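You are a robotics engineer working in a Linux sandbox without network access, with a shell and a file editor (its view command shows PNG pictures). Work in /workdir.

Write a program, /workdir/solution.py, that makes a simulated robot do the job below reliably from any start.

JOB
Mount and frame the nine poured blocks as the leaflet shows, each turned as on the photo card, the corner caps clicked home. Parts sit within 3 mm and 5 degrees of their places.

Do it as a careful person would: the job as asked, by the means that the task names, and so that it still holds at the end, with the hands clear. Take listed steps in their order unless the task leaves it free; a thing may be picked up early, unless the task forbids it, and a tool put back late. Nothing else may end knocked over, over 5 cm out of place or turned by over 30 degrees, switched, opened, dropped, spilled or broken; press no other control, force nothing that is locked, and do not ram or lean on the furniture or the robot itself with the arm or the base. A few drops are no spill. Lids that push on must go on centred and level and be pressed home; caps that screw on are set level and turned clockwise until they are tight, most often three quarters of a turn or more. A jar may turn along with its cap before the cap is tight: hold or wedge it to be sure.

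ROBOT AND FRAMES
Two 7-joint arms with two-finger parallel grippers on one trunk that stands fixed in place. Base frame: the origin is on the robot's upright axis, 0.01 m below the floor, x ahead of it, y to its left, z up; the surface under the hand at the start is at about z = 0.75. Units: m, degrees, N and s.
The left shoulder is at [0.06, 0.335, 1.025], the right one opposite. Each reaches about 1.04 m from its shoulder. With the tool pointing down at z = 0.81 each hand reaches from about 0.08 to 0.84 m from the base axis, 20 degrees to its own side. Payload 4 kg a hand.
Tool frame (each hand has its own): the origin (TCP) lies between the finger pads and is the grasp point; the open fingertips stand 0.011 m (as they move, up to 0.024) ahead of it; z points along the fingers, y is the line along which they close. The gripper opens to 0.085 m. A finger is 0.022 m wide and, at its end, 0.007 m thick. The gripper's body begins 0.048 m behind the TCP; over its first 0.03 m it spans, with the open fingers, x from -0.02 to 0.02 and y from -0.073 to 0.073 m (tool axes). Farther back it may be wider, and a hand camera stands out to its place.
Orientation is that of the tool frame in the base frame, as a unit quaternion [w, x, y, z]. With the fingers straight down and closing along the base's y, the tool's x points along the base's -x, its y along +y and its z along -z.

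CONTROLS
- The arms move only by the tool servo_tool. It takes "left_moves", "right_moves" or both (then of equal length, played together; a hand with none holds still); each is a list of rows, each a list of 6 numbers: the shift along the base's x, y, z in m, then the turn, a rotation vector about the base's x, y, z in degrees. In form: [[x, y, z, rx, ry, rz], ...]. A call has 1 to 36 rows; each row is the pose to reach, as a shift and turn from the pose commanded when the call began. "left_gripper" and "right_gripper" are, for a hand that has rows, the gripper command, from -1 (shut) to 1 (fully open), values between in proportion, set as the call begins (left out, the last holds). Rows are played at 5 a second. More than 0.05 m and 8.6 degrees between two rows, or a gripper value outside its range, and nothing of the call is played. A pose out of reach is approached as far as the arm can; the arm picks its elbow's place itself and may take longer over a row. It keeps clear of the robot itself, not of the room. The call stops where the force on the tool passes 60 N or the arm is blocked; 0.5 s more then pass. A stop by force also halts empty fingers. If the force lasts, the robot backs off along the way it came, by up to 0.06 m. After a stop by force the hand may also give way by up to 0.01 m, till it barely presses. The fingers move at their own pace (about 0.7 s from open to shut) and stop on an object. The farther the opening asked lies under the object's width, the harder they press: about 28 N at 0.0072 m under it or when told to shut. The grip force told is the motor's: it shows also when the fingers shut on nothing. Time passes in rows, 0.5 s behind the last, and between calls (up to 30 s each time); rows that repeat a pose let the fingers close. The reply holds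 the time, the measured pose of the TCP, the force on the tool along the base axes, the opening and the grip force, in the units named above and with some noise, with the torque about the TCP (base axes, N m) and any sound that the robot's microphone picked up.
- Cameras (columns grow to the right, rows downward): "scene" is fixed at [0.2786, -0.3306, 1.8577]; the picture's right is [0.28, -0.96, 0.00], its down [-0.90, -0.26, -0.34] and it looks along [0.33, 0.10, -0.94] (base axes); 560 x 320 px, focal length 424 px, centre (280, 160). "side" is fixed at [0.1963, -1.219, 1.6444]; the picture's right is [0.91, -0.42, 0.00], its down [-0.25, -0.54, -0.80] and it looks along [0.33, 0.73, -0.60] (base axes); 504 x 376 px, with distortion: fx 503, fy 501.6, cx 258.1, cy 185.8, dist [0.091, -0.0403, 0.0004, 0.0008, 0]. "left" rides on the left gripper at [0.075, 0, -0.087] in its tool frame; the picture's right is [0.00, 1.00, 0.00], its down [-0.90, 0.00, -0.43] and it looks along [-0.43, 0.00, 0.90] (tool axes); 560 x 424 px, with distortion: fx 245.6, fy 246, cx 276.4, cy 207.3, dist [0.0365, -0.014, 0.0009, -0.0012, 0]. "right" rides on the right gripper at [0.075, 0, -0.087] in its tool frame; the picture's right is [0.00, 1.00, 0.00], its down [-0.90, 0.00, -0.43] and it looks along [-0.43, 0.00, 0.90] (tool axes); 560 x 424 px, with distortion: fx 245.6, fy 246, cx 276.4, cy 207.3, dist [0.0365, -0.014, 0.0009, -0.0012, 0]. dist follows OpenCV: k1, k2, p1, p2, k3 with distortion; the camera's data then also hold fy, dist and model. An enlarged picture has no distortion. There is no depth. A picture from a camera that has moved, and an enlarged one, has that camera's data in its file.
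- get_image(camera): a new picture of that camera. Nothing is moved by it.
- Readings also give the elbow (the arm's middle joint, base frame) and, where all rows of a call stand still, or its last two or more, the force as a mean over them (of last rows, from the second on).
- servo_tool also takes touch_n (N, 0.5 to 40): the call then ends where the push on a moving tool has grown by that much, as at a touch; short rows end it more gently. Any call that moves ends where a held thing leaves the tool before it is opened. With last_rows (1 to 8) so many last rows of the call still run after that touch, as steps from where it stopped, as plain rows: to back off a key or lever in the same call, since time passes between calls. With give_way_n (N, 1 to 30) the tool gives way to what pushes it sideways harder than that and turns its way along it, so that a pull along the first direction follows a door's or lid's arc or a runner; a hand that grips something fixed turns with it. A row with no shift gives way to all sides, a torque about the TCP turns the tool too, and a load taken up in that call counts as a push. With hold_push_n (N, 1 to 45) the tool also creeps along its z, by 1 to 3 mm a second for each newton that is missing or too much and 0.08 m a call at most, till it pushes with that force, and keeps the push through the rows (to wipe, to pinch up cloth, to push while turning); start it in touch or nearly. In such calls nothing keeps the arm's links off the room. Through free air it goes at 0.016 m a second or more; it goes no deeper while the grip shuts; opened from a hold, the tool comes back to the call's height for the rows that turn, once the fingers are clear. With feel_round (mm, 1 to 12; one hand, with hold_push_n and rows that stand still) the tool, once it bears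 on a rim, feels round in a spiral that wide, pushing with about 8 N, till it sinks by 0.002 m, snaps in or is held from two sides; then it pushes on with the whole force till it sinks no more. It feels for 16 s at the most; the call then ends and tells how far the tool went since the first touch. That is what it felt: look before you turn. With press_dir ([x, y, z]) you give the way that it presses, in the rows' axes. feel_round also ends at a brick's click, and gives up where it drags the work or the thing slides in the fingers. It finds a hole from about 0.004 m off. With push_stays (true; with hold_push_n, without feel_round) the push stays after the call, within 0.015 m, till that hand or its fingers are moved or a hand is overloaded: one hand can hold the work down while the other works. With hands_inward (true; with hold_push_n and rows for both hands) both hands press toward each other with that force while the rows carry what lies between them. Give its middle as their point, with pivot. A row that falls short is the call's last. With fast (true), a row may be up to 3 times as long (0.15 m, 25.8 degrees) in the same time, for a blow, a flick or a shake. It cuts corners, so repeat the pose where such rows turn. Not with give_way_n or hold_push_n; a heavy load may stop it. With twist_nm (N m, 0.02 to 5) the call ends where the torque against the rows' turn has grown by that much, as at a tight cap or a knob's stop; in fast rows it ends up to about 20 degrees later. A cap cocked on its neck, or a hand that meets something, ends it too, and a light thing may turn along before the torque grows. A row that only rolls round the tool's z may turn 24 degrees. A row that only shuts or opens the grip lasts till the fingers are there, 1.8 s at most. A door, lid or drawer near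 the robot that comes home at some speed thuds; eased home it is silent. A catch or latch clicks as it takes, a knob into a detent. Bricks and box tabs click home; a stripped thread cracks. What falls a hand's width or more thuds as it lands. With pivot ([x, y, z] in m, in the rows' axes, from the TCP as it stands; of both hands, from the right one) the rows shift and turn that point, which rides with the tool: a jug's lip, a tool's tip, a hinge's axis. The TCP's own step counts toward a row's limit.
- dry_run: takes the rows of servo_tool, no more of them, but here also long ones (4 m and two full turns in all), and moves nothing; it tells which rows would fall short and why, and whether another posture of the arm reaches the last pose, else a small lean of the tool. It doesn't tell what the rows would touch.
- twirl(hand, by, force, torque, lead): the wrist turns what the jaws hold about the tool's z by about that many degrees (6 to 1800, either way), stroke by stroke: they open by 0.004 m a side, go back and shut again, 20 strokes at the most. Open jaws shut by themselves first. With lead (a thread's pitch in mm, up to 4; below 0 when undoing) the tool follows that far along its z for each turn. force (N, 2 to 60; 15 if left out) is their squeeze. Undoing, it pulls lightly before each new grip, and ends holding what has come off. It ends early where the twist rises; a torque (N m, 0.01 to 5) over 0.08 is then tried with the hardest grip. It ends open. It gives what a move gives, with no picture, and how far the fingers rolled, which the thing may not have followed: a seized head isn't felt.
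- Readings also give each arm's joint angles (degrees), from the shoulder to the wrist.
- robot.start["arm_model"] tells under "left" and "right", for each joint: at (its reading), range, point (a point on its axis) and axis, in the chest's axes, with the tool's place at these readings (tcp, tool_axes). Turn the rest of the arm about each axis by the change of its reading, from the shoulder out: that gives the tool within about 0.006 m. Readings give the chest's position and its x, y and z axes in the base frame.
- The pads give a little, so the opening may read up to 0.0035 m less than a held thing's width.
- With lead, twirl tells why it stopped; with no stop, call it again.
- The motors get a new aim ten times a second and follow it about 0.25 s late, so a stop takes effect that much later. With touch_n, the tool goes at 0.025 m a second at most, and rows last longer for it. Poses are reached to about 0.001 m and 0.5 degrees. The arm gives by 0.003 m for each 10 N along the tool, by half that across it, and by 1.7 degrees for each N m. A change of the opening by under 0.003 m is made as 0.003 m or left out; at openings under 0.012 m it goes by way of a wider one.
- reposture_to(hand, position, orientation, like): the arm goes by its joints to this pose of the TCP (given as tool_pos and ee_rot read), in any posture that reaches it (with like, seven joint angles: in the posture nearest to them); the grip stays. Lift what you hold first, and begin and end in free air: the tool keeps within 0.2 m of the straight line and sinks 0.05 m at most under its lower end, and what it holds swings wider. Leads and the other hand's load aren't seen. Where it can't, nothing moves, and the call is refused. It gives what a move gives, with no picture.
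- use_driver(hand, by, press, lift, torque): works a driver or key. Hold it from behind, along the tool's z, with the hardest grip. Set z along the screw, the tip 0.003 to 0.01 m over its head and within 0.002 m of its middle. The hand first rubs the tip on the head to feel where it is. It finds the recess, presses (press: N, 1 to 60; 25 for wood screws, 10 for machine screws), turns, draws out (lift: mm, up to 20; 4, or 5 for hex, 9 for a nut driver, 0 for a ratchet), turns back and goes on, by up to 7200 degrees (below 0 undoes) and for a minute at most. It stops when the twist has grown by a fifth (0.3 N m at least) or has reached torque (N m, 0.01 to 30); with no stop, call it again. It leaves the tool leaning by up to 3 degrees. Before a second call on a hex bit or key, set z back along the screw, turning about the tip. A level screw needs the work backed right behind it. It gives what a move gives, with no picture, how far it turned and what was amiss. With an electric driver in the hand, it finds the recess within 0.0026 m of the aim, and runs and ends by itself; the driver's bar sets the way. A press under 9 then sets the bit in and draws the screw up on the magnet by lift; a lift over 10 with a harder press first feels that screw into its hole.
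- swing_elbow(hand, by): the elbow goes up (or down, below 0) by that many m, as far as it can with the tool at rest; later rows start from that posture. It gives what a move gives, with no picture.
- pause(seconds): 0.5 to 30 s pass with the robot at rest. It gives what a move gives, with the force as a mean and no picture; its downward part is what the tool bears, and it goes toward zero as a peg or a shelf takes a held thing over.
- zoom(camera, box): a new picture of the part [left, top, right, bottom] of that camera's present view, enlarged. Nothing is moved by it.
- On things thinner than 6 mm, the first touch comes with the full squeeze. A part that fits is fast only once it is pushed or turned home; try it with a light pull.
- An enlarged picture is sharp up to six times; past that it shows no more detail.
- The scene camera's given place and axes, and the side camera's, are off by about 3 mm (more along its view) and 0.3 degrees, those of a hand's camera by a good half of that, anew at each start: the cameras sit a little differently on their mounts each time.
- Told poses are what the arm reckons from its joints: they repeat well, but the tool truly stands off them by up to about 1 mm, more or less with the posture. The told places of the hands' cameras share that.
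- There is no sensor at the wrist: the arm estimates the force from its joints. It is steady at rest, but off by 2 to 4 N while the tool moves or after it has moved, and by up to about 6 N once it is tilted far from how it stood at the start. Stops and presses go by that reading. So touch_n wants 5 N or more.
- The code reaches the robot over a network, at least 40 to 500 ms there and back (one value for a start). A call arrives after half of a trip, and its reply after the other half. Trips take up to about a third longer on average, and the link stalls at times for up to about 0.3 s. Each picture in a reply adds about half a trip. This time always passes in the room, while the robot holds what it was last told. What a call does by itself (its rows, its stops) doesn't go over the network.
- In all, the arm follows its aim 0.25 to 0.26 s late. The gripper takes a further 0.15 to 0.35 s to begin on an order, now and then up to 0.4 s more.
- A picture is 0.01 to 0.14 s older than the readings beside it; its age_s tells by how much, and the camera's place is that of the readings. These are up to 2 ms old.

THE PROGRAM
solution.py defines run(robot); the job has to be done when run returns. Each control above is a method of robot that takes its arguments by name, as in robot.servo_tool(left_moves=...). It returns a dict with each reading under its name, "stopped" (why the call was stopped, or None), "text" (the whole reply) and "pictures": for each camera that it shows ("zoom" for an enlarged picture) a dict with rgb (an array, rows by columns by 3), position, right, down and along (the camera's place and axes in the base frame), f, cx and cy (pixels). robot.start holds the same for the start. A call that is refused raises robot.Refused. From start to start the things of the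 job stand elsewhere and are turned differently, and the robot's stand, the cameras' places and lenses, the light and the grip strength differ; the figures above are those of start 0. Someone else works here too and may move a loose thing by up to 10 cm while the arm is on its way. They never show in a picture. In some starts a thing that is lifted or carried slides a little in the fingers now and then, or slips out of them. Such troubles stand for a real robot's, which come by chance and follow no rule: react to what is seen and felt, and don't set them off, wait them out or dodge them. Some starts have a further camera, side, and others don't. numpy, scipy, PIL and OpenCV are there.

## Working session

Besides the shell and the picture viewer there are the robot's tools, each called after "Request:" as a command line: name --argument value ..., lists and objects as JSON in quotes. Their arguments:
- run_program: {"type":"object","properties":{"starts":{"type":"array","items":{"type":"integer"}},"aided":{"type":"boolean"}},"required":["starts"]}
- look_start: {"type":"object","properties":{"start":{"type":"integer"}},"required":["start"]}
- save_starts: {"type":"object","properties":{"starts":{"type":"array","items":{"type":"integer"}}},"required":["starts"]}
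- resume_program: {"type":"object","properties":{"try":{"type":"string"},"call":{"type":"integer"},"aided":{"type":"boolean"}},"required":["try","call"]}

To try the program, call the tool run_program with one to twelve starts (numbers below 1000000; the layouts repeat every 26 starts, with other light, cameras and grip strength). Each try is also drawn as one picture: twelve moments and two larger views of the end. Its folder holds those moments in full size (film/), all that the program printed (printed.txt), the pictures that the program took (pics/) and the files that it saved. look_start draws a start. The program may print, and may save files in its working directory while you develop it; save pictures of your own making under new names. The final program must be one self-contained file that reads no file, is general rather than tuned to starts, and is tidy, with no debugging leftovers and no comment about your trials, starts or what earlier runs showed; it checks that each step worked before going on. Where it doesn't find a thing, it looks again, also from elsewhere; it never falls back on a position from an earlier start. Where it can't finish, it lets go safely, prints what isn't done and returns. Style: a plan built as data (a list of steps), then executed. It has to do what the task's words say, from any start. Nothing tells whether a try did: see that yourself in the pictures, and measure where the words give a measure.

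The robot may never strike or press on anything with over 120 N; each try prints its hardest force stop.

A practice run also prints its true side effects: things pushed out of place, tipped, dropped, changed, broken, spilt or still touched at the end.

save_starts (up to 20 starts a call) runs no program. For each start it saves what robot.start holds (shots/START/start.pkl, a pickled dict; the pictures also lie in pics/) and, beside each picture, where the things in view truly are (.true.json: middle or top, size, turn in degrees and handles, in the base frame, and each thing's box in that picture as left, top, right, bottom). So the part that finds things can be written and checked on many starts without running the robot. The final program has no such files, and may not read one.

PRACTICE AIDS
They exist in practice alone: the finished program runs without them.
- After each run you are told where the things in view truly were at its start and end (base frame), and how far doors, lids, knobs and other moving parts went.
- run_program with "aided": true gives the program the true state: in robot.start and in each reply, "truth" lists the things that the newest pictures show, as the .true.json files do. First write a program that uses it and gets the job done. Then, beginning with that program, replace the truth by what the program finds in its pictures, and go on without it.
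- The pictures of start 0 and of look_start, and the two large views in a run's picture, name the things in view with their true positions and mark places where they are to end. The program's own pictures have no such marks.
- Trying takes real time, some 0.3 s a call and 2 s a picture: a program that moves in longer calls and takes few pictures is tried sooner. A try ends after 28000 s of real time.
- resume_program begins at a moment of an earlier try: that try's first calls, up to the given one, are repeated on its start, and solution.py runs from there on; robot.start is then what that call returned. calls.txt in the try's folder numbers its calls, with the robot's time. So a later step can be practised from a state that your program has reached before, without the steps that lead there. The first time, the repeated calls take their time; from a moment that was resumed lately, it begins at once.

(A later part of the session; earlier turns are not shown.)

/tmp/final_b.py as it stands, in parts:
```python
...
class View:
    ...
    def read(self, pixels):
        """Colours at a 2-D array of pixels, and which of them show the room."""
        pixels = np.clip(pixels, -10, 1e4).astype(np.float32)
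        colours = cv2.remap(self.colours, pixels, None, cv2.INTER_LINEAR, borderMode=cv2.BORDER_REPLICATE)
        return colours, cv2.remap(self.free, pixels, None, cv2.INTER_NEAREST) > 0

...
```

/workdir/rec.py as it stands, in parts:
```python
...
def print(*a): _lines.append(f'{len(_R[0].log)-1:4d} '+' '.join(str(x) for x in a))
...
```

Request:
run_program --starts '[261,262,263,264,265,266,267,268,269,270,271,272]'

```text
start 261: the program ran to its end; ended at 1125 s after 455 calls; force stops 0; side effects: none; picture: runs/035_start261/film.png
truly, at the start (base frame, m): backing board middle [0.55, -0.131, 0.758], turned -93.0 degrees; purple poured block middle [0.555, -0.443, 0.749], turned -97.0 degrees; pink poured block middle [0.626, -0.511, 0.749], turned -177.0 degrees; red poured block middle [0.489, -0.318, 0.749], turned 74.0 degrees; blue poured block middle [0.645, -0.398, 0.749], turned -171.0 degrees; white poured block middle [0.354, -0.447, 0.749], turned 173.0 degrees; orange poured block middle [0.591, -0.317, 0.749], turned -118.0 degrees; teal poured block middle [0.607, -0.584, 0.749], turned -75.0 degrees; green poured block middle [0.733, -0.321, 0.749], turned 159.0 degrees; yellow poured block middle [0.497, -0.549, 0.749], turned -146.0 degrees; long frame rail middle [0.53, 0.049, 0.747], turned -170.0 degrees; short frame rail middle [0.547, 0.139, 0.747], turned -173.0 degrees; long frame rail middle [0.484, 0.32, 0.747], turned 168.0 degrees; short frame rail middle [0.615, 0.212, 0.747], turned -11.0 degrees; corner cap middle [0.305, 0.077, 0.746], turned -98.0 degrees; corner cap middle [0.756, 0.059, 0.746], turned -101.0 degrees
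truly, at the end (base frame, m): backing board middle [0.55, -0.131, 0.758], turned -93.0 degrees; purple poured block middle [0.604, -0.072, 0.76], turned -93.0 degrees; pink poured block middle [0.601, -0.133, 0.76], turned -93.0 degrees; red poured block middle [0.598, -0.195, 0.76], turned -92.0 degrees; blue poured block middle [0.542, -0.068, 0.76], turned -93.0 degrees; white poured block middle [0.54, -0.13, 0.76], turned -93.0 degrees; orange poured block middle [0.537, -0.193, 0.76], turned -93.0 degrees; teal poured block middle [0.48, -0.066, 0.76], turned -93.0 degrees; green poured block middle [0.477, -0.127, 0.76], turned -93.0 degrees; yellow poured block middle [0.474, -0.189, 0.76], turned -93.0 degrees; long frame rail middle [0.544, -0.022, 0.762], turned 177.0 degrees; short frame rail middle [0.657, -0.136, 0.762], turned -93.0 degrees; long frame rail middle [0.534, -0.239, 0.762], turned -3.0 degrees; short frame rail middle [0.42, -0.125, 0.762], turned -93.0 degrees; corner cap middle [0.652, -0.244, 0.775], turned -146.0 degrees; corner cap middle [0.662, -0.028, 0.775], turned -96.0 degrees
The picture is mounted and framed.

start 262: the program ran to its end; ended at 1063 s after 526 calls; force stops 0; side effects: none; picture: runs/035_start262/film.png
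truly, at the start (base frame, m): backing board middle [0.679, -0.014, 0.763], turned -87.0 degrees; purple poured block middle [0.687, -0.359, 0.754], turned -179.0 degrees; pink poured block middle [0.839, -0.405, 0.754], turned 22.0 degrees; red poured block middle [0.61, -0.367, 0.754], turned -73.0 degrees; blue poured block middle [0.77, -0.215, 0.754], turned -171.0 degrees; white poured block middle [0.674, -0.189, 0.754], turned 28.0 degrees; orange poured block middle [0.666, -0.474, 0.754], turned -80.0 degrees; teal poured block middle [0.761, -0.38, 0.754], turned 39.0 degrees; green poured block middle [0.458, -0.323, 0.754], turned 68.0 degrees; yellow poured block middle [0.481, -0.166, 0.754], turned 88.0 degrees; long frame rail middle [0.624, 0.149, 0.752], turned 6.0 degrees; short frame rail middle [0.659, 0.193, 0.752], turned 5.0 degrees; long frame rail middle [0.786, 0.289, 0.752], turned -167.0 degrees; short frame rail middle [0.79, 0.463, 0.752], turned -163.0 degrees; corner cap middle [0.596, 0.399, 0.751], turned 40.0 degrees; corner cap middle [0.803, 0.21, 0.751], turned 97.0 degrees
truly, at the end (base frame, m): backing board middle [0.659, -0.016, 0.763], turned -87.0 degrees; purple poured block middle [0.706, 0.049, 0.765], turned -87.0 degrees; pink poured block middle [0.71, -0.013, 0.765], turned -87.0 degrees; red poured block middle [0.714, -0.075, 0.765], turned -87.0 degrees; blue poured block middle [0.644, 0.044, 0.765], turned -87.0 degrees; white poured block middle [0.648, -0.017, 0.765], turned -86.0 degrees; orange poured block middle [0.652, -0.078, 0.765], turned -87.0 degrees; teal poured block middle [0.582, 0.041, 0.765], turned -86.0 degrees; green poured block middle [0.586, -0.02, 0.765], turned -87.0 degrees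; yellow poured block middle [0.59, -0.082, 0.765], turned -87.0 degrees; long frame rail middle [0.641, 0.091, 0.767], turned 3.0 degrees; short frame rail middle [0.766, -0.01, 0.767], turned -87.0 degrees; long frame rail middle [0.654, -0.125, 0.767], turned -177.0 degrees; short frame rail middle [0.529, -0.024, 0.767], turned 93.0 degrees; corner cap middle [0.536, -0.132, 0.78], turned -16.0 degrees; corner cap middle [0.759, 0.098, 0.78], turned 90.0 degrees
bottom right block: it slipped out of the fingers
The picture is mounted and framed.

start 263: the program ran to its end; ended at 1043 s after 495 calls; force stops 0; side effects: none; picture: runs/035_start263/film.png
truly, at the start (base frame, m): backing board middle [0.632, -0.131, 0.766], turned -92.0 degrees; purple poured block middle [0.672, -0.43, 0.757], turned 111.0 degrees; pink poured block middle [0.639, -0.564, 0.757], turned -82.0 degrees; red poured block middle [0.381, -0.247, 0.757], turned -57.0 degrees; blue poured block middle [0.716, -0.521, 0.757], turned 8.0 degrees; white poured block middle [0.555, -0.542, 0.757], turned -4.0 degrees; orange poured block middle [0.616, -0.325, 0.757], turned -170.0 degrees; teal poured block middle [0.485, -0.491, 0.757], turned -61.0 degrees; green poured block middle [0.695, -0.338, 0.757], turned 21.0 degrees; yellow poured block middle [0.49, -0.368, 0.757], turned -75.0 degrees; long frame rail middle [0.669, 0.035, 0.755], turned -12.0 degrees; short frame rail middle [0.532, 0.297, 0.755], turned 11.0 degrees; long frame rail middle [0.688, 0.116, 0.755], turned 180.0 degrees; short frame rail middle [0.609, 0.204, 0.755], turned -6.0 degrees; corner cap middle [0.407, 0.048, 0.754], turned -99.0 degrees; corner cap middle [0.401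, -0.089, 0.754], turned 126.0 degrees
truly, at the end (base frame, m): backing board middle [0.633, -0.131, 0.766], turned -92.0 degrees; purple poured block middle [0.685, -0.071, 0.768], turned -92.0 degrees; pink poured block middle [0.683, -0.133, 0.768], turned -92.0 degrees; red poured block middle [0.682, -0.195, 0.768], turned -92.0 degrees; blue poured block middle [0.623, -0.07, 0.768], turned -92.0 degrees; white poured block middle [0.622, -0.131, 0.768], turned -92.0 degrees; orange poured block middle [0.62, -0.192, 0.768], turned -92.0 degrees; teal poured block middle [0.562, -0.067, 0.768], turned -92.0 degrees; green poured block middle [0.559, -0.129, 0.768], turned -92.0 degrees; yellow poured block middle [0.558, -0.191, 0.768], turned -92.0 degrees; long frame rail middle [0.626, -0.023, 0.77], turned -2.0 degrees; short frame rail middle [0.503, -0.126, 0.77], turned -92.0 degrees; long frame rail middle [0.618, -0.239, 0.77], turned -2.0 degrees; short frame rail middle [0.74, -0.135, 0.77], turned 88.0 degrees; corner cap middle [0.735, -0.243, 0.783], turned -133.0 degrees; corner cap middle [0.743, -0.027, 0.783], turned 96.0 degrees
top right block: it slipped out of the fingers
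bottom right cap: it slipped out of the fingers
The picture is mounted and framed.

start 264: the program ran to its end; ended at 956 s after 469 calls; force stops 0; side effects: none; picture: runs/035_start264/film.png
truly, at the start (base frame, m): backing board middle [0.638, -0.033, 0.758], turned -86.0 degrees; purple poured block middle [0.607, -0.49, 0.749], turned 178.0 degrees; pink poured block middle [0.727, -0.39, 0.749], turned -4.0 degrees; red poured block middle [0.433, -0.235, 0.749], turned 69.0 degrees; blue poured block middle [0.703, -0.2, 0.749], turned -119.0 degrees; white poured block middle [0.565, -0.356, 0.749], turned 85.0 degrees; orange poured block middle [0.599, -0.224, 0.749], turned -98.0 degrees; teal poured block middle [0.685, -0.298, 0.749], turned 57.0 degrees; green poured block middle [0.654, -0.415, 0.749], turned 100.0 degrees; yellow poured block middle [0.526, -0.226, 0.749], turned -82.0 degrees; long frame rail middle [0.409, -0.031, 0.747], turned -90.0 degrees; short frame rail middle [0.613, 0.2, 0.747], turned -10.0 degrees; long frame rail middle [0.76, 0.447, 0.747], turned -89.0 degrees; short frame rail middle [0.595, 0.287, 0.747], turned 16.0 degrees; corner cap middle [0.507, 0.367, 0.746], turned 83.0 degrees; corner cap middle [0.542, 0.132, 0.746], turned 18.0 degrees
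truly, at the end (base frame, m): backing board middle [0.639, -0.034, 0.758], turned -86.0 degrees; purple poured block middle [0.685, 0.032, 0.76], turned -86.0 degrees; pink poured block middle [0.69, -0.03, 0.76], turned -86.0 degrees; red poured block middle [0.693, -0.093, 0.76], turned -86.0 degrees; blue poured block middle [0.624, 0.027, 0.76], turned -86.0 degrees; white poured block middle [0.628, -0.034, 0.76], turned -86.0 degrees; orange poured block middle [0.632, -0.096, 0.76], turned -86.0 degrees; teal poured block middle [0.562, 0.023, 0.76], turned -86.0 degrees; green poured block middle [0.566, -0.038, 0.76], turned -86.0 degrees; yellow poured block middle [0.571, -0.101, 0.76], turned -86.0 degrees; long frame rail middle [0.62, 0.073, 0.762], turned 4.0 degrees; short frame rail middle [0.746, -0.026, 0.762], turned 94.0 degrees; long frame rail middle [0.635, -0.142, 0.762], turned -176.0 degrees; short frame rail middle [0.51, -0.043, 0.762], turned -86.0 degrees; corner cap middle [0.502, 0.065, 0.775], turned 49.0 degrees; corner cap middle [0.737, 0.082, 0.775], turned -7.0 degrees
The picture is mounted and framed.

start 265: the program ran to its end; ended at 925 s after 475 calls; force stops 0; side effects: none; picture: runs/035_start265/film.png
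truly, at the start (base frame, m): backing board middle [0.558, 0.013, 0.762], turned 87.0 degrees; purple poured block middle [0.602, -0.176, 0.753], turned -129.0 degrees; pink poured block middle [0.619, -0.274, 0.753], turned -116.0 degrees; red poured block middle [0.759, -0.106, 0.753], turned 76.0 degrees; blue poured block middle [0.73, -0.285, 0.753], turned 31.0 degrees; white poured block middle [0.443, -0.29, 0.753], turned -117.0 degrees; orange poured block middle [0.471, -0.376, 0.753], turned -72.0 degrees; teal poured block middle [0.618, -0.408, 0.753], turned 6.0 degrees; green poured block middle [0.701, -0.198, 0.753], turned 74.0 degrees; yellow poured block middle [0.518, -0.198, 0.753], turned -63.0 degrees; long frame rail middle [0.6, 0.154, 0.751], turned -4.0 degrees; short frame rail middle [0.681, 0.201, 0.751], turned -3.0 degrees; long frame rail middle [0.788, 0.448, 0.751], turned 12.0 degrees; short frame rail middle [0.423, 0.359, 0.751], turned -80.0 degrees; corner cap middle [0.653, 0.251, 0.75], turned 152.0 degrees; corner cap middle [0.944, 0.358, 0.75], turned -127.0 degrees
truly, at the end (base frame, m): backing board middle [0.559, 0.013, 0.762], turned 87.0 degrees; purple poured block middle [0.505, -0.046, 0.764], turned 87.0 degrees; pink poured block middle [0.508, 0.015, 0.764], turned 87.0 degrees; red poured block middle [0.511, 0.078, 0.764], turned 86.0 degrees; blue poured block middle [0.566, -0.049, 0.764], turned 87.0 degrees; white poured block middle [0.57, 0.012, 0.764], turned 87.0 degrees; orange poured block middle [0.573, 0.074, 0.764], turned 86.0 degrees; teal poured block middle [0.629, -0.054, 0.764], turned 87.0 degrees; green poured block middle [0.632, 0.009, 0.764], turned 87.0 degrees; yellow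 poured block middle [0.636, 0.071, 0.764], turned 86.0 degrees; long frame rail middle [0.564, -0.096, 0.766], turned -3.0 degrees; short frame rail middle [0.452, 0.019, 0.766], turned -93.0 degrees; long frame rail middle [0.577, 0.12, 0.766], turned -3.0 degrees; short frame rail middle [0.688, 0.005, 0.766], turned 87.0 degrees; corner cap middle [0.694, 0.113, 0.779], turned 153.0 degrees; large hour marker middle [0.592, 0.632, 0.759], turned -93.0 degrees
The picture is mounted and framed.

start 266: the program ran to its end; ended at 1183 s after 476 calls; force stops 0; side effects: none; picture: runs/035_start266/film.png
truly, at the start (base frame, m): backing board middle [0.603, 0.035, 0.75], turned -86.0 degrees; purple poured block middle [0.55, -0.386, 0.741], turned 18.0 degrees; pink poured block middle [0.656, -0.29, 0.741], turned -37.0 degrees; red poured block middle [0.485, -0.172, 0.741], turned -31.0 degrees; blue poured block middle [0.748, -0.334, 0.741], turned -156.0 degrees; white poured block middle [0.432, -0.274, 0.741], turned -134.0 degrees; orange poured block middle [0.697, -0.17, 0.741], turned -86.0 degrees; teal poured block middle [0.781, -0.217, 0.741], turned -32.0 degrees; green poured block middle [0.643, -0.435, 0.741], turned 15.0 degrees; yellow poured block middle [0.623, -0.192, 0.741], turned -26.0 degrees; long frame rail middle [0.634, 0.201, 0.739], turned 3.0 degrees; short frame rail middle [0.675, 0.247, 0.739], turned 3.0 degrees; long frame rail middle [0.644, 0.311, 0.739], turned 5.0 degrees; short frame rail middle [0.775, 0.395, 0.739], turned 0.0 degrees; corner cap middle [0.629, 0.482, 0.738], turned 88.0 degrees; corner cap middle [0.835, 0.328, 0.738], turned -161.0 degrees
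truly, at the end (base frame, m): backing board middle [0.506, 0.034, 0.75], turned -86.0 degrees; purple poured block middle [0.553, 0.099, 0.752], turned -86.0 degrees; pink poured block middle [0.557, 0.038, 0.752], turned -86.0 degrees; red poured block middle [0.561, -0.024, 0.752], turned -86.0 degrees; blue poured block middle [0.491, 0.096, 0.752], turned -87.0 degrees; white poured block middle [0.495, 0.034, 0.752], turned -86.0 degrees; orange poured block middle [0.499, -0.028, 0.752], turned -86.0 degrees; teal poured block middle [0.429, 0.092, 0.752], turned -87.0 degrees; green poured block middle [0.433, 0.03, 0.752], turned -86.0 degrees; yellow poured block middle [0.437, -0.032, 0.752], turned -87.0 degrees; long frame rail middle [0.488, 0.142, 0.754], turned 4.0 degrees; short frame rail middle [0.613, 0.04, 0.754], turned -86.0 degrees; long frame rail middle [0.501, -0.075, 0.754], turned 4.0 degrees; short frame rail middle [0.376, 0.026, 0.754], turned -86.0 degrees; corner cap middle [0.606, 0.149, 0.767], turned 135.0 degrees; corner cap middle [0.384, -0.082, 0.767], turned -37.0 degrees
calibrate the right camera: the board isn't where it was
bottom right block: it slipped out of the fingers
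The picture is mounted and framed.

start 267: the program ran to its end; ended at 1066 s after 546 calls; force stops 0; side effects: none; picture: runs/035_start267/film.png
truly, at the start (base frame, m): backing board middle [0.65, -0.134, 0.767], turned -83.0 degrees; purple poured block middle [0.648, -0.438, 0.758], turned 13.0 degrees; pink poured block middle [0.761, -0.421, 0.758], turned -117.0 degrees; red poured block middle [0.695, -0.539, 0.758], turned 83.0 degrees; blue poured block middle [0.781, -0.341, 0.758], turned 176.0 degrees; white poured block middle [0.536, -0.579, 0.758], turned -19.0 degrees; orange poured block middle [0.434, -0.422, 0.758], turned -28.0 degrees; teal poured block middle [0.578, -0.417, 0.758], turned -100.0 degrees; green poured block middle [0.792, -0.498, 0.758], turned 109.0 degrees; yellow poured block middle [0.654, -0.354, 0.758], turned -138.0 degrees; long frame rail middle [0.629, 0.046, 0.756], turned 2.0 degrees; short frame rail middle [0.597, 0.156, 0.756], turned -177.0 degrees; long frame rail middle [0.593, 0.1, 0.756], turned 7.0 degrees; short frame rail middle [0.475, 0.199, 0.756], turned -4.0 degrees; corner cap middle [0.693, 0.353, 0.755], turned -69.0 degrees; corner cap middle [0.753, 0.215, 0.755], turned 151.0 degrees
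truly, at the end (base frame, m): backing board middle [0.604, -0.167, 0.767], turned -76.0 degrees; purple poured block middle [0.639, -0.095, 0.769], turned -76.0 degrees; pink poured block middle [0.654, -0.155, 0.769], turned -76.0 degrees; red poured block middle [0.668, -0.214, 0.769], turned -76.0 degrees; blue poured block middle [0.578, -0.109, 0.769], turned -76.0 degrees; white poured block middle [0.594, -0.169, 0.769], turned -76.0 degrees; orange poured block middle [0.607, -0.229, 0.769], turned -76.0 degrees; teal poured block middle [0.518, -0.124, 0.769], turned -76.0 degrees; green poured block middle [0.533, -0.184, 0.769], turned -76.0 degrees; yellow poured block middle [0.548, -0.244, 0.769], turned -76.0 degrees; long frame rail middle [0.567, -0.064, 0.771], turned 14.0 degrees; short frame rail middle [0.708, -0.142, 0.771], turned -76.0 degrees; long frame rail middle [0.619, -0.274, 0.771], turned 14.0 degrees; short frame rail middle [0.478, -0.197, 0.771], turned -76.0 degrees; corner cap middle [0.504, -0.302, 0.785], turned -137.0 degrees; corner cap middle [0.733, -0.246, 0.785], turned 71.0 degrees
calibrate the left camera: the board isn't where it was
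top right block: it slipped out of the fingers
The picture is mounted and framed.

start 268: the program ran to its end; ended at 987 s after 485 calls; force stops 0; side effects: none; picture: runs/035_start268/film.png
truly, at the start (base frame, m): backing board middle [0.663, -0.098, 0.752], turned -91.0 degrees; purple poured block middle [0.575, -0.383, 0.743], turned 1.0 degrees; pink poured block middle [0.537, -0.307, 0.743], turned -3.0 degrees; red poured block middle [0.372, -0.308, 0.743], turned -15.0 degrees; blue poured block middle [0.732, -0.323, 0.743], turned -39.0 degrees; white poured block middle [0.616, -0.303, 0.743], turned -138.0 degrees; orange poured block middle [0.469, -0.344, 0.743], turned 167.0 degrees; teal poured block middle [0.715, -0.475, 0.743], turned -121.0 degrees; green poured block middle [0.432, -0.472, 0.743], turned 61.0 degrees; yellow poured block middle [0.402, -0.088, 0.743], turned -178.0 degrees; long frame rail middle [0.592, 0.089, 0.741], turned -7.0 degrees; short frame rail middle [0.659, 0.125, 0.741], turned -4.0 degrees; long frame rail middle [0.786, 0.373, 0.741], turned 43.0 degrees; short frame rail middle [0.782, 0.212, 0.741], turned -167.0 degrees; corner cap middle [0.597, 0.179, 0.74], turned -160.0 degrees; corner cap middle [0.454, 0.254, 0.74], turned -99.0 degrees
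truly, at the end (base frame, m): backing board middle [0.664, -0.097, 0.752], turned -90.0 degrees; purple poured block middle [0.715, -0.035, 0.754], turned -90.0 degrees; pink poured block middle [0.714, -0.098, 0.754], turned -91.0 degrees; red poured block middle [0.714, -0.16, 0.754], turned -90.0 degrees; blue poured block middle [0.652, -0.036, 0.754], turned -90.0 degrees; white poured block middle [0.653, -0.097, 0.754], turned -91.0 degrees; orange poured block middle [0.652, -0.159, 0.754], turned -90.0 degrees; teal poured block middle [0.591, -0.035, 0.754], turned -90.0 degrees; green poured block middle [0.591, -0.096, 0.754], turned -90.0 degrees; yellow poured block middle [0.59, -0.159, 0.754], turned -90.0 degrees; long frame rail middle [0.653, 0.011, 0.756], turned -1.0 degrees; short frame rail middle [0.77, -0.099, 0.756], turned 89.0 degrees; long frame rail middle [0.652, -0.205, 0.756], turned -1.0 degrees; short frame rail middle [0.534, -0.096, 0.756], turned 90.0 degrees; corner cap middle [0.771, 0.01, 0.77], turned 164.0 degrees; corner cap middle [0.533, -0.204, 0.77], turned -147.0 degrees
The picture is mounted and framed.

start 269: the program ran to its end; ended at 1109 s after 511 calls; force stops 0; side effects: none; picture: runs/035_start269/film.png
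truly, at the start (base frame, m): backing board middle [0.659, -0.142, 0.765], turned -92.0 degrees; purple poured block middle [0.425, -0.317, 0.756], turned 170.0 degrees; pink poured block middle [0.665, -0.38, 0.756], turned -140.0 degrees; red poured block middle [0.584, -0.307, 0.756], turned -70.0 degrees; blue poured block middle [0.685, -0.615, 0.756], turned 122.0 degrees; white poured block middle [0.57, -0.583, 0.756], turned 39.0 degrees; orange poured block middle [0.506, -0.404, 0.756], turned 123.0 degrees; teal poured block middle [0.664, -0.303, 0.756], turned -155.0 degrees; green poured block middle [0.69, -0.506, 0.756], turned -46.0 degrees; yellow poured block middle [0.781, -0.363, 0.756], turned -2.0 degrees; long frame rail middle [0.659, 0.0, 0.754], turned -3.0 degrees; short frame rail middle [0.638, 0.047, 0.754], turned -7.0 degrees; long frame rail middle [0.66, 0.116, 0.754], turned -1.0 degrees; short frame rail middle [0.613, 0.202, 0.754], turned -176.0 degrees; corner cap middle [0.908, 0.243, 0.753], turned -85.0 degrees; corner cap middle [0.68, 0.339, 0.753], turned -32.0 degrees
truly, at the end (base frame, m): backing board middle [0.661, -0.143, 0.765], turned -92.0 degrees; purple poured block middle [0.714, -0.082, 0.767], turned -92.0 degrees; pink poured block middle [0.711, -0.144, 0.767], turned -92.0 degrees; red poured block middle [0.709, -0.207, 0.767], turned -92.0 degrees; blue poured block middle [0.652, -0.08, 0.767], turned -92.0 degrees; white poured block middle [0.649, -0.142, 0.767], turned -92.0 degrees; orange poured block middle [0.647, -0.203, 0.767], turned -92.0 degrees; teal poured block middle [0.59, -0.077, 0.767], turned -92.0 degrees; green poured block middle [0.588, -0.14, 0.767], turned -92.0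 degrees; yellow poured block middle [0.585, -0.202, 0.767], turned -92.0 degrees; long frame rail middle [0.654, -0.034, 0.769], turned -2.0 degrees; short frame rail middle [0.767, -0.146, 0.769], turned 88.0 degrees; long frame rail middle [0.645, -0.25, 0.769], turned -2.0 degrees; short frame rail middle [0.532, -0.138, 0.769], turned 88.0 degrees; corner cap middle [0.527, -0.245, 0.783], turned -91.0 degrees; corner cap middle [0.536, -0.029, 0.783], turned -44.0 degrees
top right cap: it slipped out of the fingers
top right cap: it lies another way round
top right cap: it lies another way round
The picture is mounted and framed.

start 270: the program ran to its end; ended at 956 s after 482 calls; force stops 0; side effects: none; picture: runs/035_start270/film.png
truly, at the start (base frame, m): backing board middle [0.67, -0.119, 0.766], turned -85.0 degrees; purple poured block middle [0.818, -0.325, 0.757], turned -139.0 degrees; pink poured block middle [0.788, -0.48, 0.757], turned -72.0 degrees; red poured block middle [0.672, -0.304, 0.757], turned -77.0 degrees; blue poured block middle [0.757, -0.405, 0.757], turned -108.0 degrees; white poured block middle [0.623, -0.391, 0.757], turned 154.0 degrees; orange poured block middle [0.68, -0.516, 0.757], turned -169.0 degrees; teal poured block middle [0.79, -0.569, 0.757], turned 164.0 degrees; green poured block middle [0.485, -0.233, 0.757], turned -119.0 degrees; yellow poured block middle [0.535, -0.514, 0.757], turned 143.0 degrees; long frame rail middle [0.715, 0.04, 0.755], turned 0.0 degrees; short frame rail middle [0.708, 0.083, 0.755], turned 2.0 degrees; long frame rail middle [0.678, 0.12, 0.755], turned 4.0 degrees; short frame rail middle [0.692, 0.294, 0.755], turned -156.0 degrees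; corner cap middle [0.805, 0.164, 0.754], turned -120.0 degrees; corner cap middle [0.408, 0.055, 0.754], turned -131.0 degrees
truly, at the end (base frame, m): backing board middle [0.64, -0.122, 0.766], turned -86.0 degrees; purple poured block middle [0.686, -0.055, 0.768], turned -86.0 degrees; pink poured block middle [0.691, -0.117, 0.768], turned -85.0 degrees; red poured block middle [0.695, -0.18, 0.768], turned -86.0 degrees; blue poured block middle [0.624, -0.061, 0.768], turned -86.0 degrees; white poured block middle [0.629, -0.122, 0.768], turned -86.0 degrees; orange poured block middle [0.633, -0.184, 0.768], turned -86.0 degrees; teal poured block middle [0.562, -0.065, 0.768], turned -85.0 degrees; green poured block middle [0.567, -0.127, 0.768], turned -86.0 degrees; yellow poured block middle [0.572, -0.189, 0.768], turned -86.0 degrees; long frame rail middle [0.62, -0.015, 0.77], turned 4.0 degrees; short frame rail middle [0.746, -0.113, 0.77], turned 94.0 degrees; long frame rail middle [0.637, -0.23, 0.77], turned 5.0 degrees; short frame rail middle [0.51, -0.132, 0.77], turned 94.0 degrees; corner cap middle [0.519, -0.239, 0.784], turned -163.0 degrees; corner cap middle [0.754, -0.221, 0.784], turned -173.0 degrees
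The picture is mounted and framed.

start 271: the program ran to its end; ended at 1057 s after 531 calls; force stops 0; side effects: none; picture: runs/035_start271/film.png
truly, at the start (base frame, m): backing board middle [0.667, 0.082, 0.758], turned -82.0 degrees; purple poured block middle [0.636, -0.095, 0.749], turned -7.0 degrees; pink poured block middle [0.855, -0.269, 0.749], turned -64.0 degrees; red poured block middle [0.471, -0.128, 0.749], turned -116.0 degrees; blue poured block middle [0.82, -0.16, 0.749], turned 123.0 degrees; white poured block middle [0.773, -0.284, 0.749], turned 102.0 degrees; orange poured block middle [0.728, -0.097, 0.749], turned 14.0 degrees; teal poured block middle [0.637, -0.311, 0.749], turned 12.0 degrees; green poured block middle [0.667, -0.167, 0.749], turned 123.0 degrees; yellow poured block middle [0.563, -0.14, 0.749], turned 112.0 degrees; long frame rail middle [0.613, 0.236, 0.747], turned 14.0 degrees; short frame rail middle [0.646, 0.307, 0.747], turned 15.0 degrees; long frame rail middle [0.677, 0.363, 0.747], turned 13.0 degrees; short frame rail middle [0.811, 0.511, 0.747], turned -81.0 degrees; corner cap middle [0.469, 0.488, 0.746], turned -28.0 degrees; corner cap middle [0.53, 0.5, 0.746], turned -173.0 degrees
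truly, at the end (base frame, m): backing board middle [0.667, 0.082, 0.758], turned -82.0 degrees; purple poured block middle [0.709, 0.15, 0.76], turned -82.0 degrees; pink poured block middle [0.718, 0.088, 0.76], turned -82.0 degrees; red poured block middle [0.725, 0.027, 0.76], turned -82.0 degrees; blue poured block middle [0.648, 0.141, 0.76], turned -82.0 degrees; white poured block middle [0.656, 0.08, 0.76], turned -82.0 degrees; orange poured block middle [0.664, 0.019, 0.76], turned -82.0 degrees; teal poured block middle [0.586, 0.133, 0.76], turned -82.0 degrees; green poured block middle [0.594, 0.072, 0.76], turned -82.0 degrees; yellow poured block middle [0.602, 0.011, 0.76], turned -82.0 degrees; long frame rail middle [0.641, 0.187, 0.762], turned 8.0 degrees; short frame rail middle [0.772, 0.097, 0.762], turned 98.0 degrees; long frame rail middle [0.67, -0.027, 0.762], turned 8.0 degrees; short frame rail middle [0.538, 0.064, 0.762], turned -82.0 degrees; corner cap middle [0.524, 0.171, 0.775], turned -53.0 degrees; corner cap middle [0.787, -0.011, 0.775], turned -124.0 degrees
middle left block: it slipped out of the fingers
bottom left block: it slipped out of the fingers
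The picture is mounted and framed.

start 272: the program ran to its end; ended at 1257 s after 538 calls; force stops 0; side effects: none; picture: runs/035_start272/film.png
truly, at the start (base frame, m): backing board middle [0.652, 0.009, 0.761], turned -96.0 degrees; purple poured block middle [0.715, -0.34, 0.752], turned -64.0 degrees; pink poured block middle [0.642, -0.404, 0.752], turned 91.0 degrees; red poured block middle [0.776, -0.176, 0.752], turned 21.0 degrees; blue poured block middle [0.686, -0.238, 0.752], turned -175.0 degrees; white poured block middle [0.568, -0.314, 0.752], turned -70.0 degrees; orange poured block middle [0.666, -0.174, 0.752], turned 178.0 degrees; teal poured block middle [0.59, -0.209, 0.752], turned -110.0 degrees; green poured block middle [0.376, -0.05, 0.752], turned 148.0 degrees; yellow poured block middle [0.453, -0.361, 0.752], turned -32.0 degrees; long frame rail middle [0.638, 0.171, 0.75], turned 3.0 degrees; short frame rail middle [0.739, 0.369, 0.75], turned 3.0 degrees; long frame rail middle [0.656, 0.283, 0.75], turned 1.0 degrees; short frame rail middle [0.459, 0.411, 0.75], turned 84.0 degrees; corner cap middle [0.687, 0.469, 0.749], turned 22.0 degrees; corner cap middle [0.556, 0.405, 0.749], turned -86.0 degrees
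truly, at the end (base frame, m): backing board middle [0.653, 0.009, 0.761], turned -96.0 degrees; purple poured block middle [0.71, 0.066, 0.763], turned -96.0 degrees; pink poured block middle [0.704, 0.005, 0.763], turned -96.0 degrees; red poured block middle [0.697, -0.058, 0.763], turned -96.0 degrees; blue poured block middle [0.649, 0.072, 0.763], turned -96.0 degrees; white poured block middle [0.642, 0.011, 0.763], turned -96.0 degrees; orange poured block middle [0.635, -0.05, 0.763], turned -96.0 degrees; teal poured block middle [0.587, 0.079, 0.763], turned -96.0 degrees; green poured block middle [0.581, 0.018, 0.763], turned -96.0 degrees; yellow poured block middle [0.574, -0.045, 0.763], turned -96.0 degrees; long frame rail middle [0.653, 0.118, 0.765], turned -6.0 degrees; short frame rail middle [0.524, 0.023, 0.765], turned -96.0 degrees; long frame rail middle [0.63, -0.097, 0.765], turned -6.0 degrees; short frame rail middle [0.759, -0.002, 0.765], turned 84.0 degrees; corner cap middle [0.513, -0.084, 0.779], turned -12.0 degrees; corner cap middle [0.536, 0.13, 0.779], turned -120.0 degrees
top right cap: it slipped out of the fingers
top right cap: it lies another way round
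The picture is mounted and framed.
```

```bash
cd /workdir && cmp solution.py /tmp/final_b.py && wc -l solution.py && ls runs | tail -15 && ls runs/035_start265 && python -c "import ast;ast.parse(open('solution.py').read())" && grep -n "open(\|truth\|imwrite\|\.save(" solution.py
```

```text
2258 solution.py
034_start259
034_start260
034_start273
035_start261
035_start262
035_start263
035_start264
035_start265
035_start266
035_start267
035_start268
035_start269
035_start270
035_start271
035_start272
calls.txt
film
film.png
pics
printed.txt
solution.py
```

View /workdir/runs/035_start265/film.png

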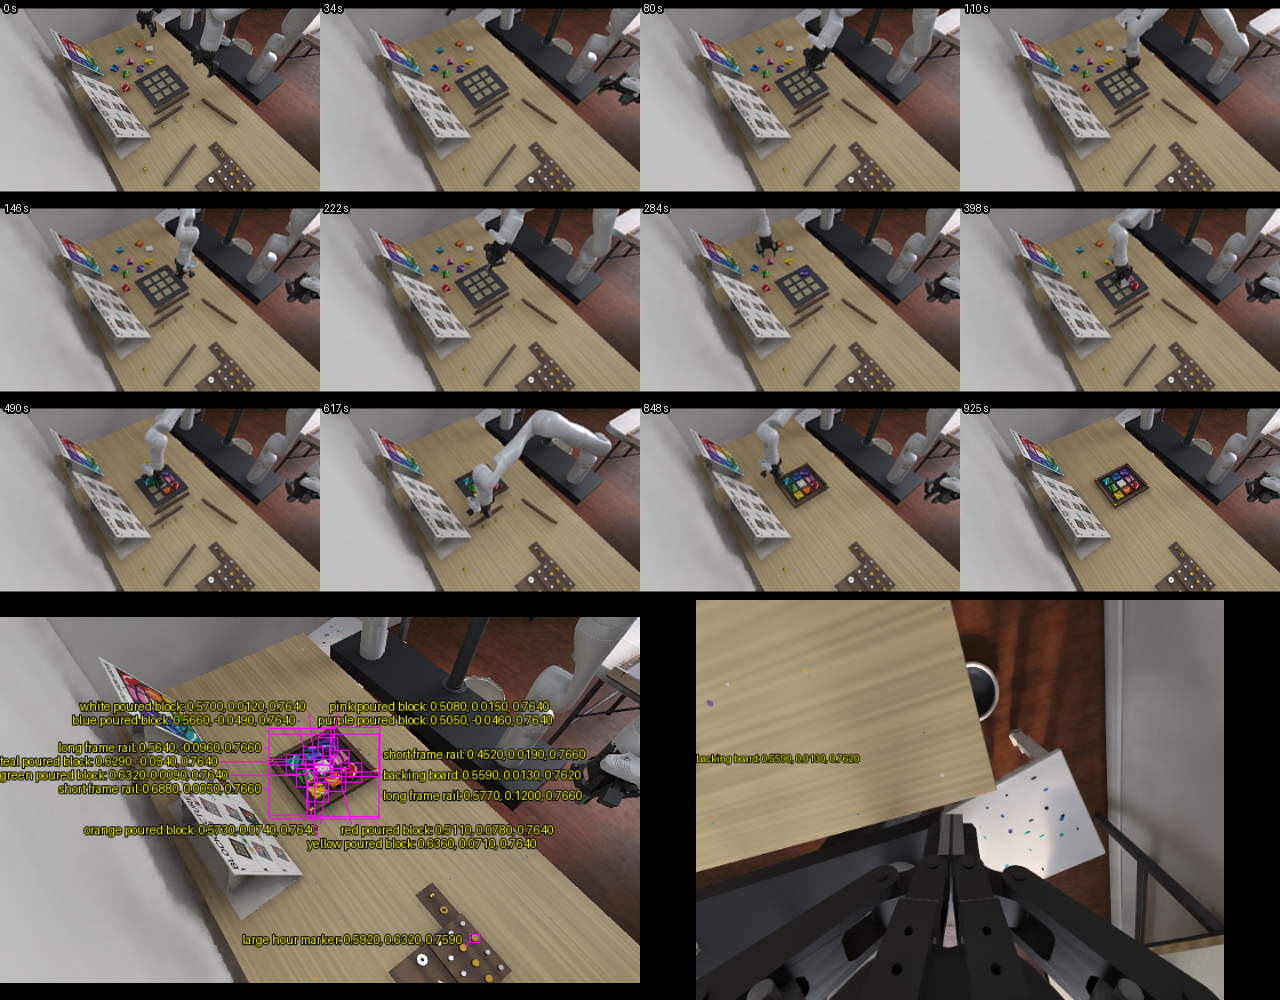

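```bash
cd /workdir && ls runs/035_start265/film runs/035_start265/pics | tail -30; cat runs/035_start265/printed.txt | tail; cmp solution.py runs/035_start265/solution.py && echo same; for d in runs/035_*; do echo $d: $(tail -1 $d/printed.txt); done
python - <<'E'
import glob,cv2
fs=sorted(glob.glob('/workdir/runs/035_start265/film/*'))
print(fs)
for f in fs[-3:]:
    im=cv2.imread(f); print(f, None if im is None else im.shape)
E
```

```text
444_zoom.json
444_zoom.png
447_zoom.json
447_zoom.png
454_zoom.json
454_zoom.png
464_zoom.json
464_zoom.png
470_left.json
470_left.png
471_zoom.json
471_zoom.png
472_zoom.json
472_zoom.png
475_zoom.json
475_zoom.png
481_zoom.json
481_zoom.png
496_zoom.json
496_zoom.png
502_left.json
502_left.png
503_zoom.json
503_zoom.png
504_zoom.json
504_zoom.png
507_zoom.json
507_zoom.png
513_zoom.json
513_zoom.png
The picture is mounted and framed.
same
runs/035_start261: The picture is mounted and framed.
runs/035_start262: The picture is mounted and framed.
runs/035_start263: The picture is mounted and framed.
runs/035_start264: The picture is mounted and framed.
runs/035_start265: The picture is mounted and framed.
runs/035_start266: The picture is mounted and framed.
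runs/035_start267: The picture is mounted and framed.
runs/035_start268: The picture is mounted and framed.
runs/035_start269: The picture is mounted and framed.
runs/035_start270: The picture is mounted and framed.
runs/035_start271: The picture is mounted and framed.
runs/035_start272: The picture is mounted and framed.
['/workdir/runs/035_start265/film/00_0s.png', '/workdir/runs/035_start265/film/01_34s.png', '/workdir/runs/035_start265/film/02_80s.png', '/workdir/runs/035_start265/film/03_110s.png', '/workdir/runs/035_start265/film/04_146s.png', '/workdir/runs/035_start265/film/05_222s.png', '/workdir/runs/035_start265/film/06_284s.png', '/workdir/runs/035_start265/film/07_398s.png', '/workdir/runs/035_start265/film/08_490s.png', '/workdir/runs/035_start265/film/09_617s.png', '/workdir/runs/035_start265/film/10_848s.png', '/workdir/runs/035_start265/film/11_925s.png']
/workdir/runs/035_start265/film/09_617s.png (400, 640, 3)
/workdir/runs/035_start265/film/10_848s.png (400, 640, 3)
/workdir/runs/035_start265/film/11_925s.png (400, 640, 3)
```

```bash
cd /workdir && python - <<'E'
import cv2,numpy as np
im=cv2.imread('/workdir/runs/035_start265/film/11_925s.png')
c=cv2.resize(im[110:240,255:395],None,fx=5,fy=5,interpolation=cv2.INTER_CUBIC)
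z=cv2.imread('/workdir/runs/035_start265/pics/513_zoom.png')
z=cv2.resize(z,(int(z.shape[1]*c.shape[0]/z.shape[0]),c.shape[0]))
cv2.imwrite('/tmp/end265.png',np.hstack([c,z]))
E
grep -n -i "snap\|click" runs/035_start265/calls.txt | head; tail -5 runs/035_start265/calls.txt
```

```text
471 914.4 s servo_tool
472 915.6 s servo_tool
473 916.8 s servo_tool
474 919.4 s servo_tool
475 924.8 s servo_tool
```

View /tmp/end265.png

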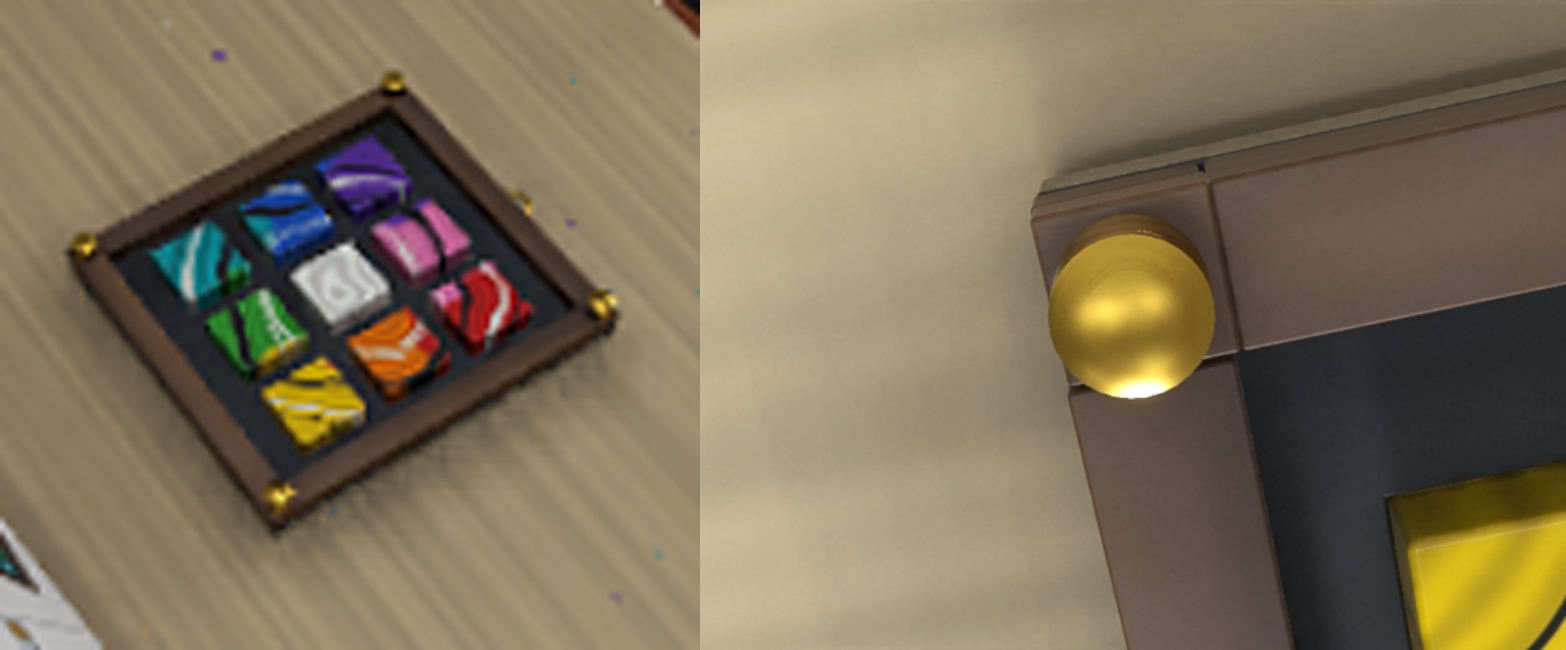

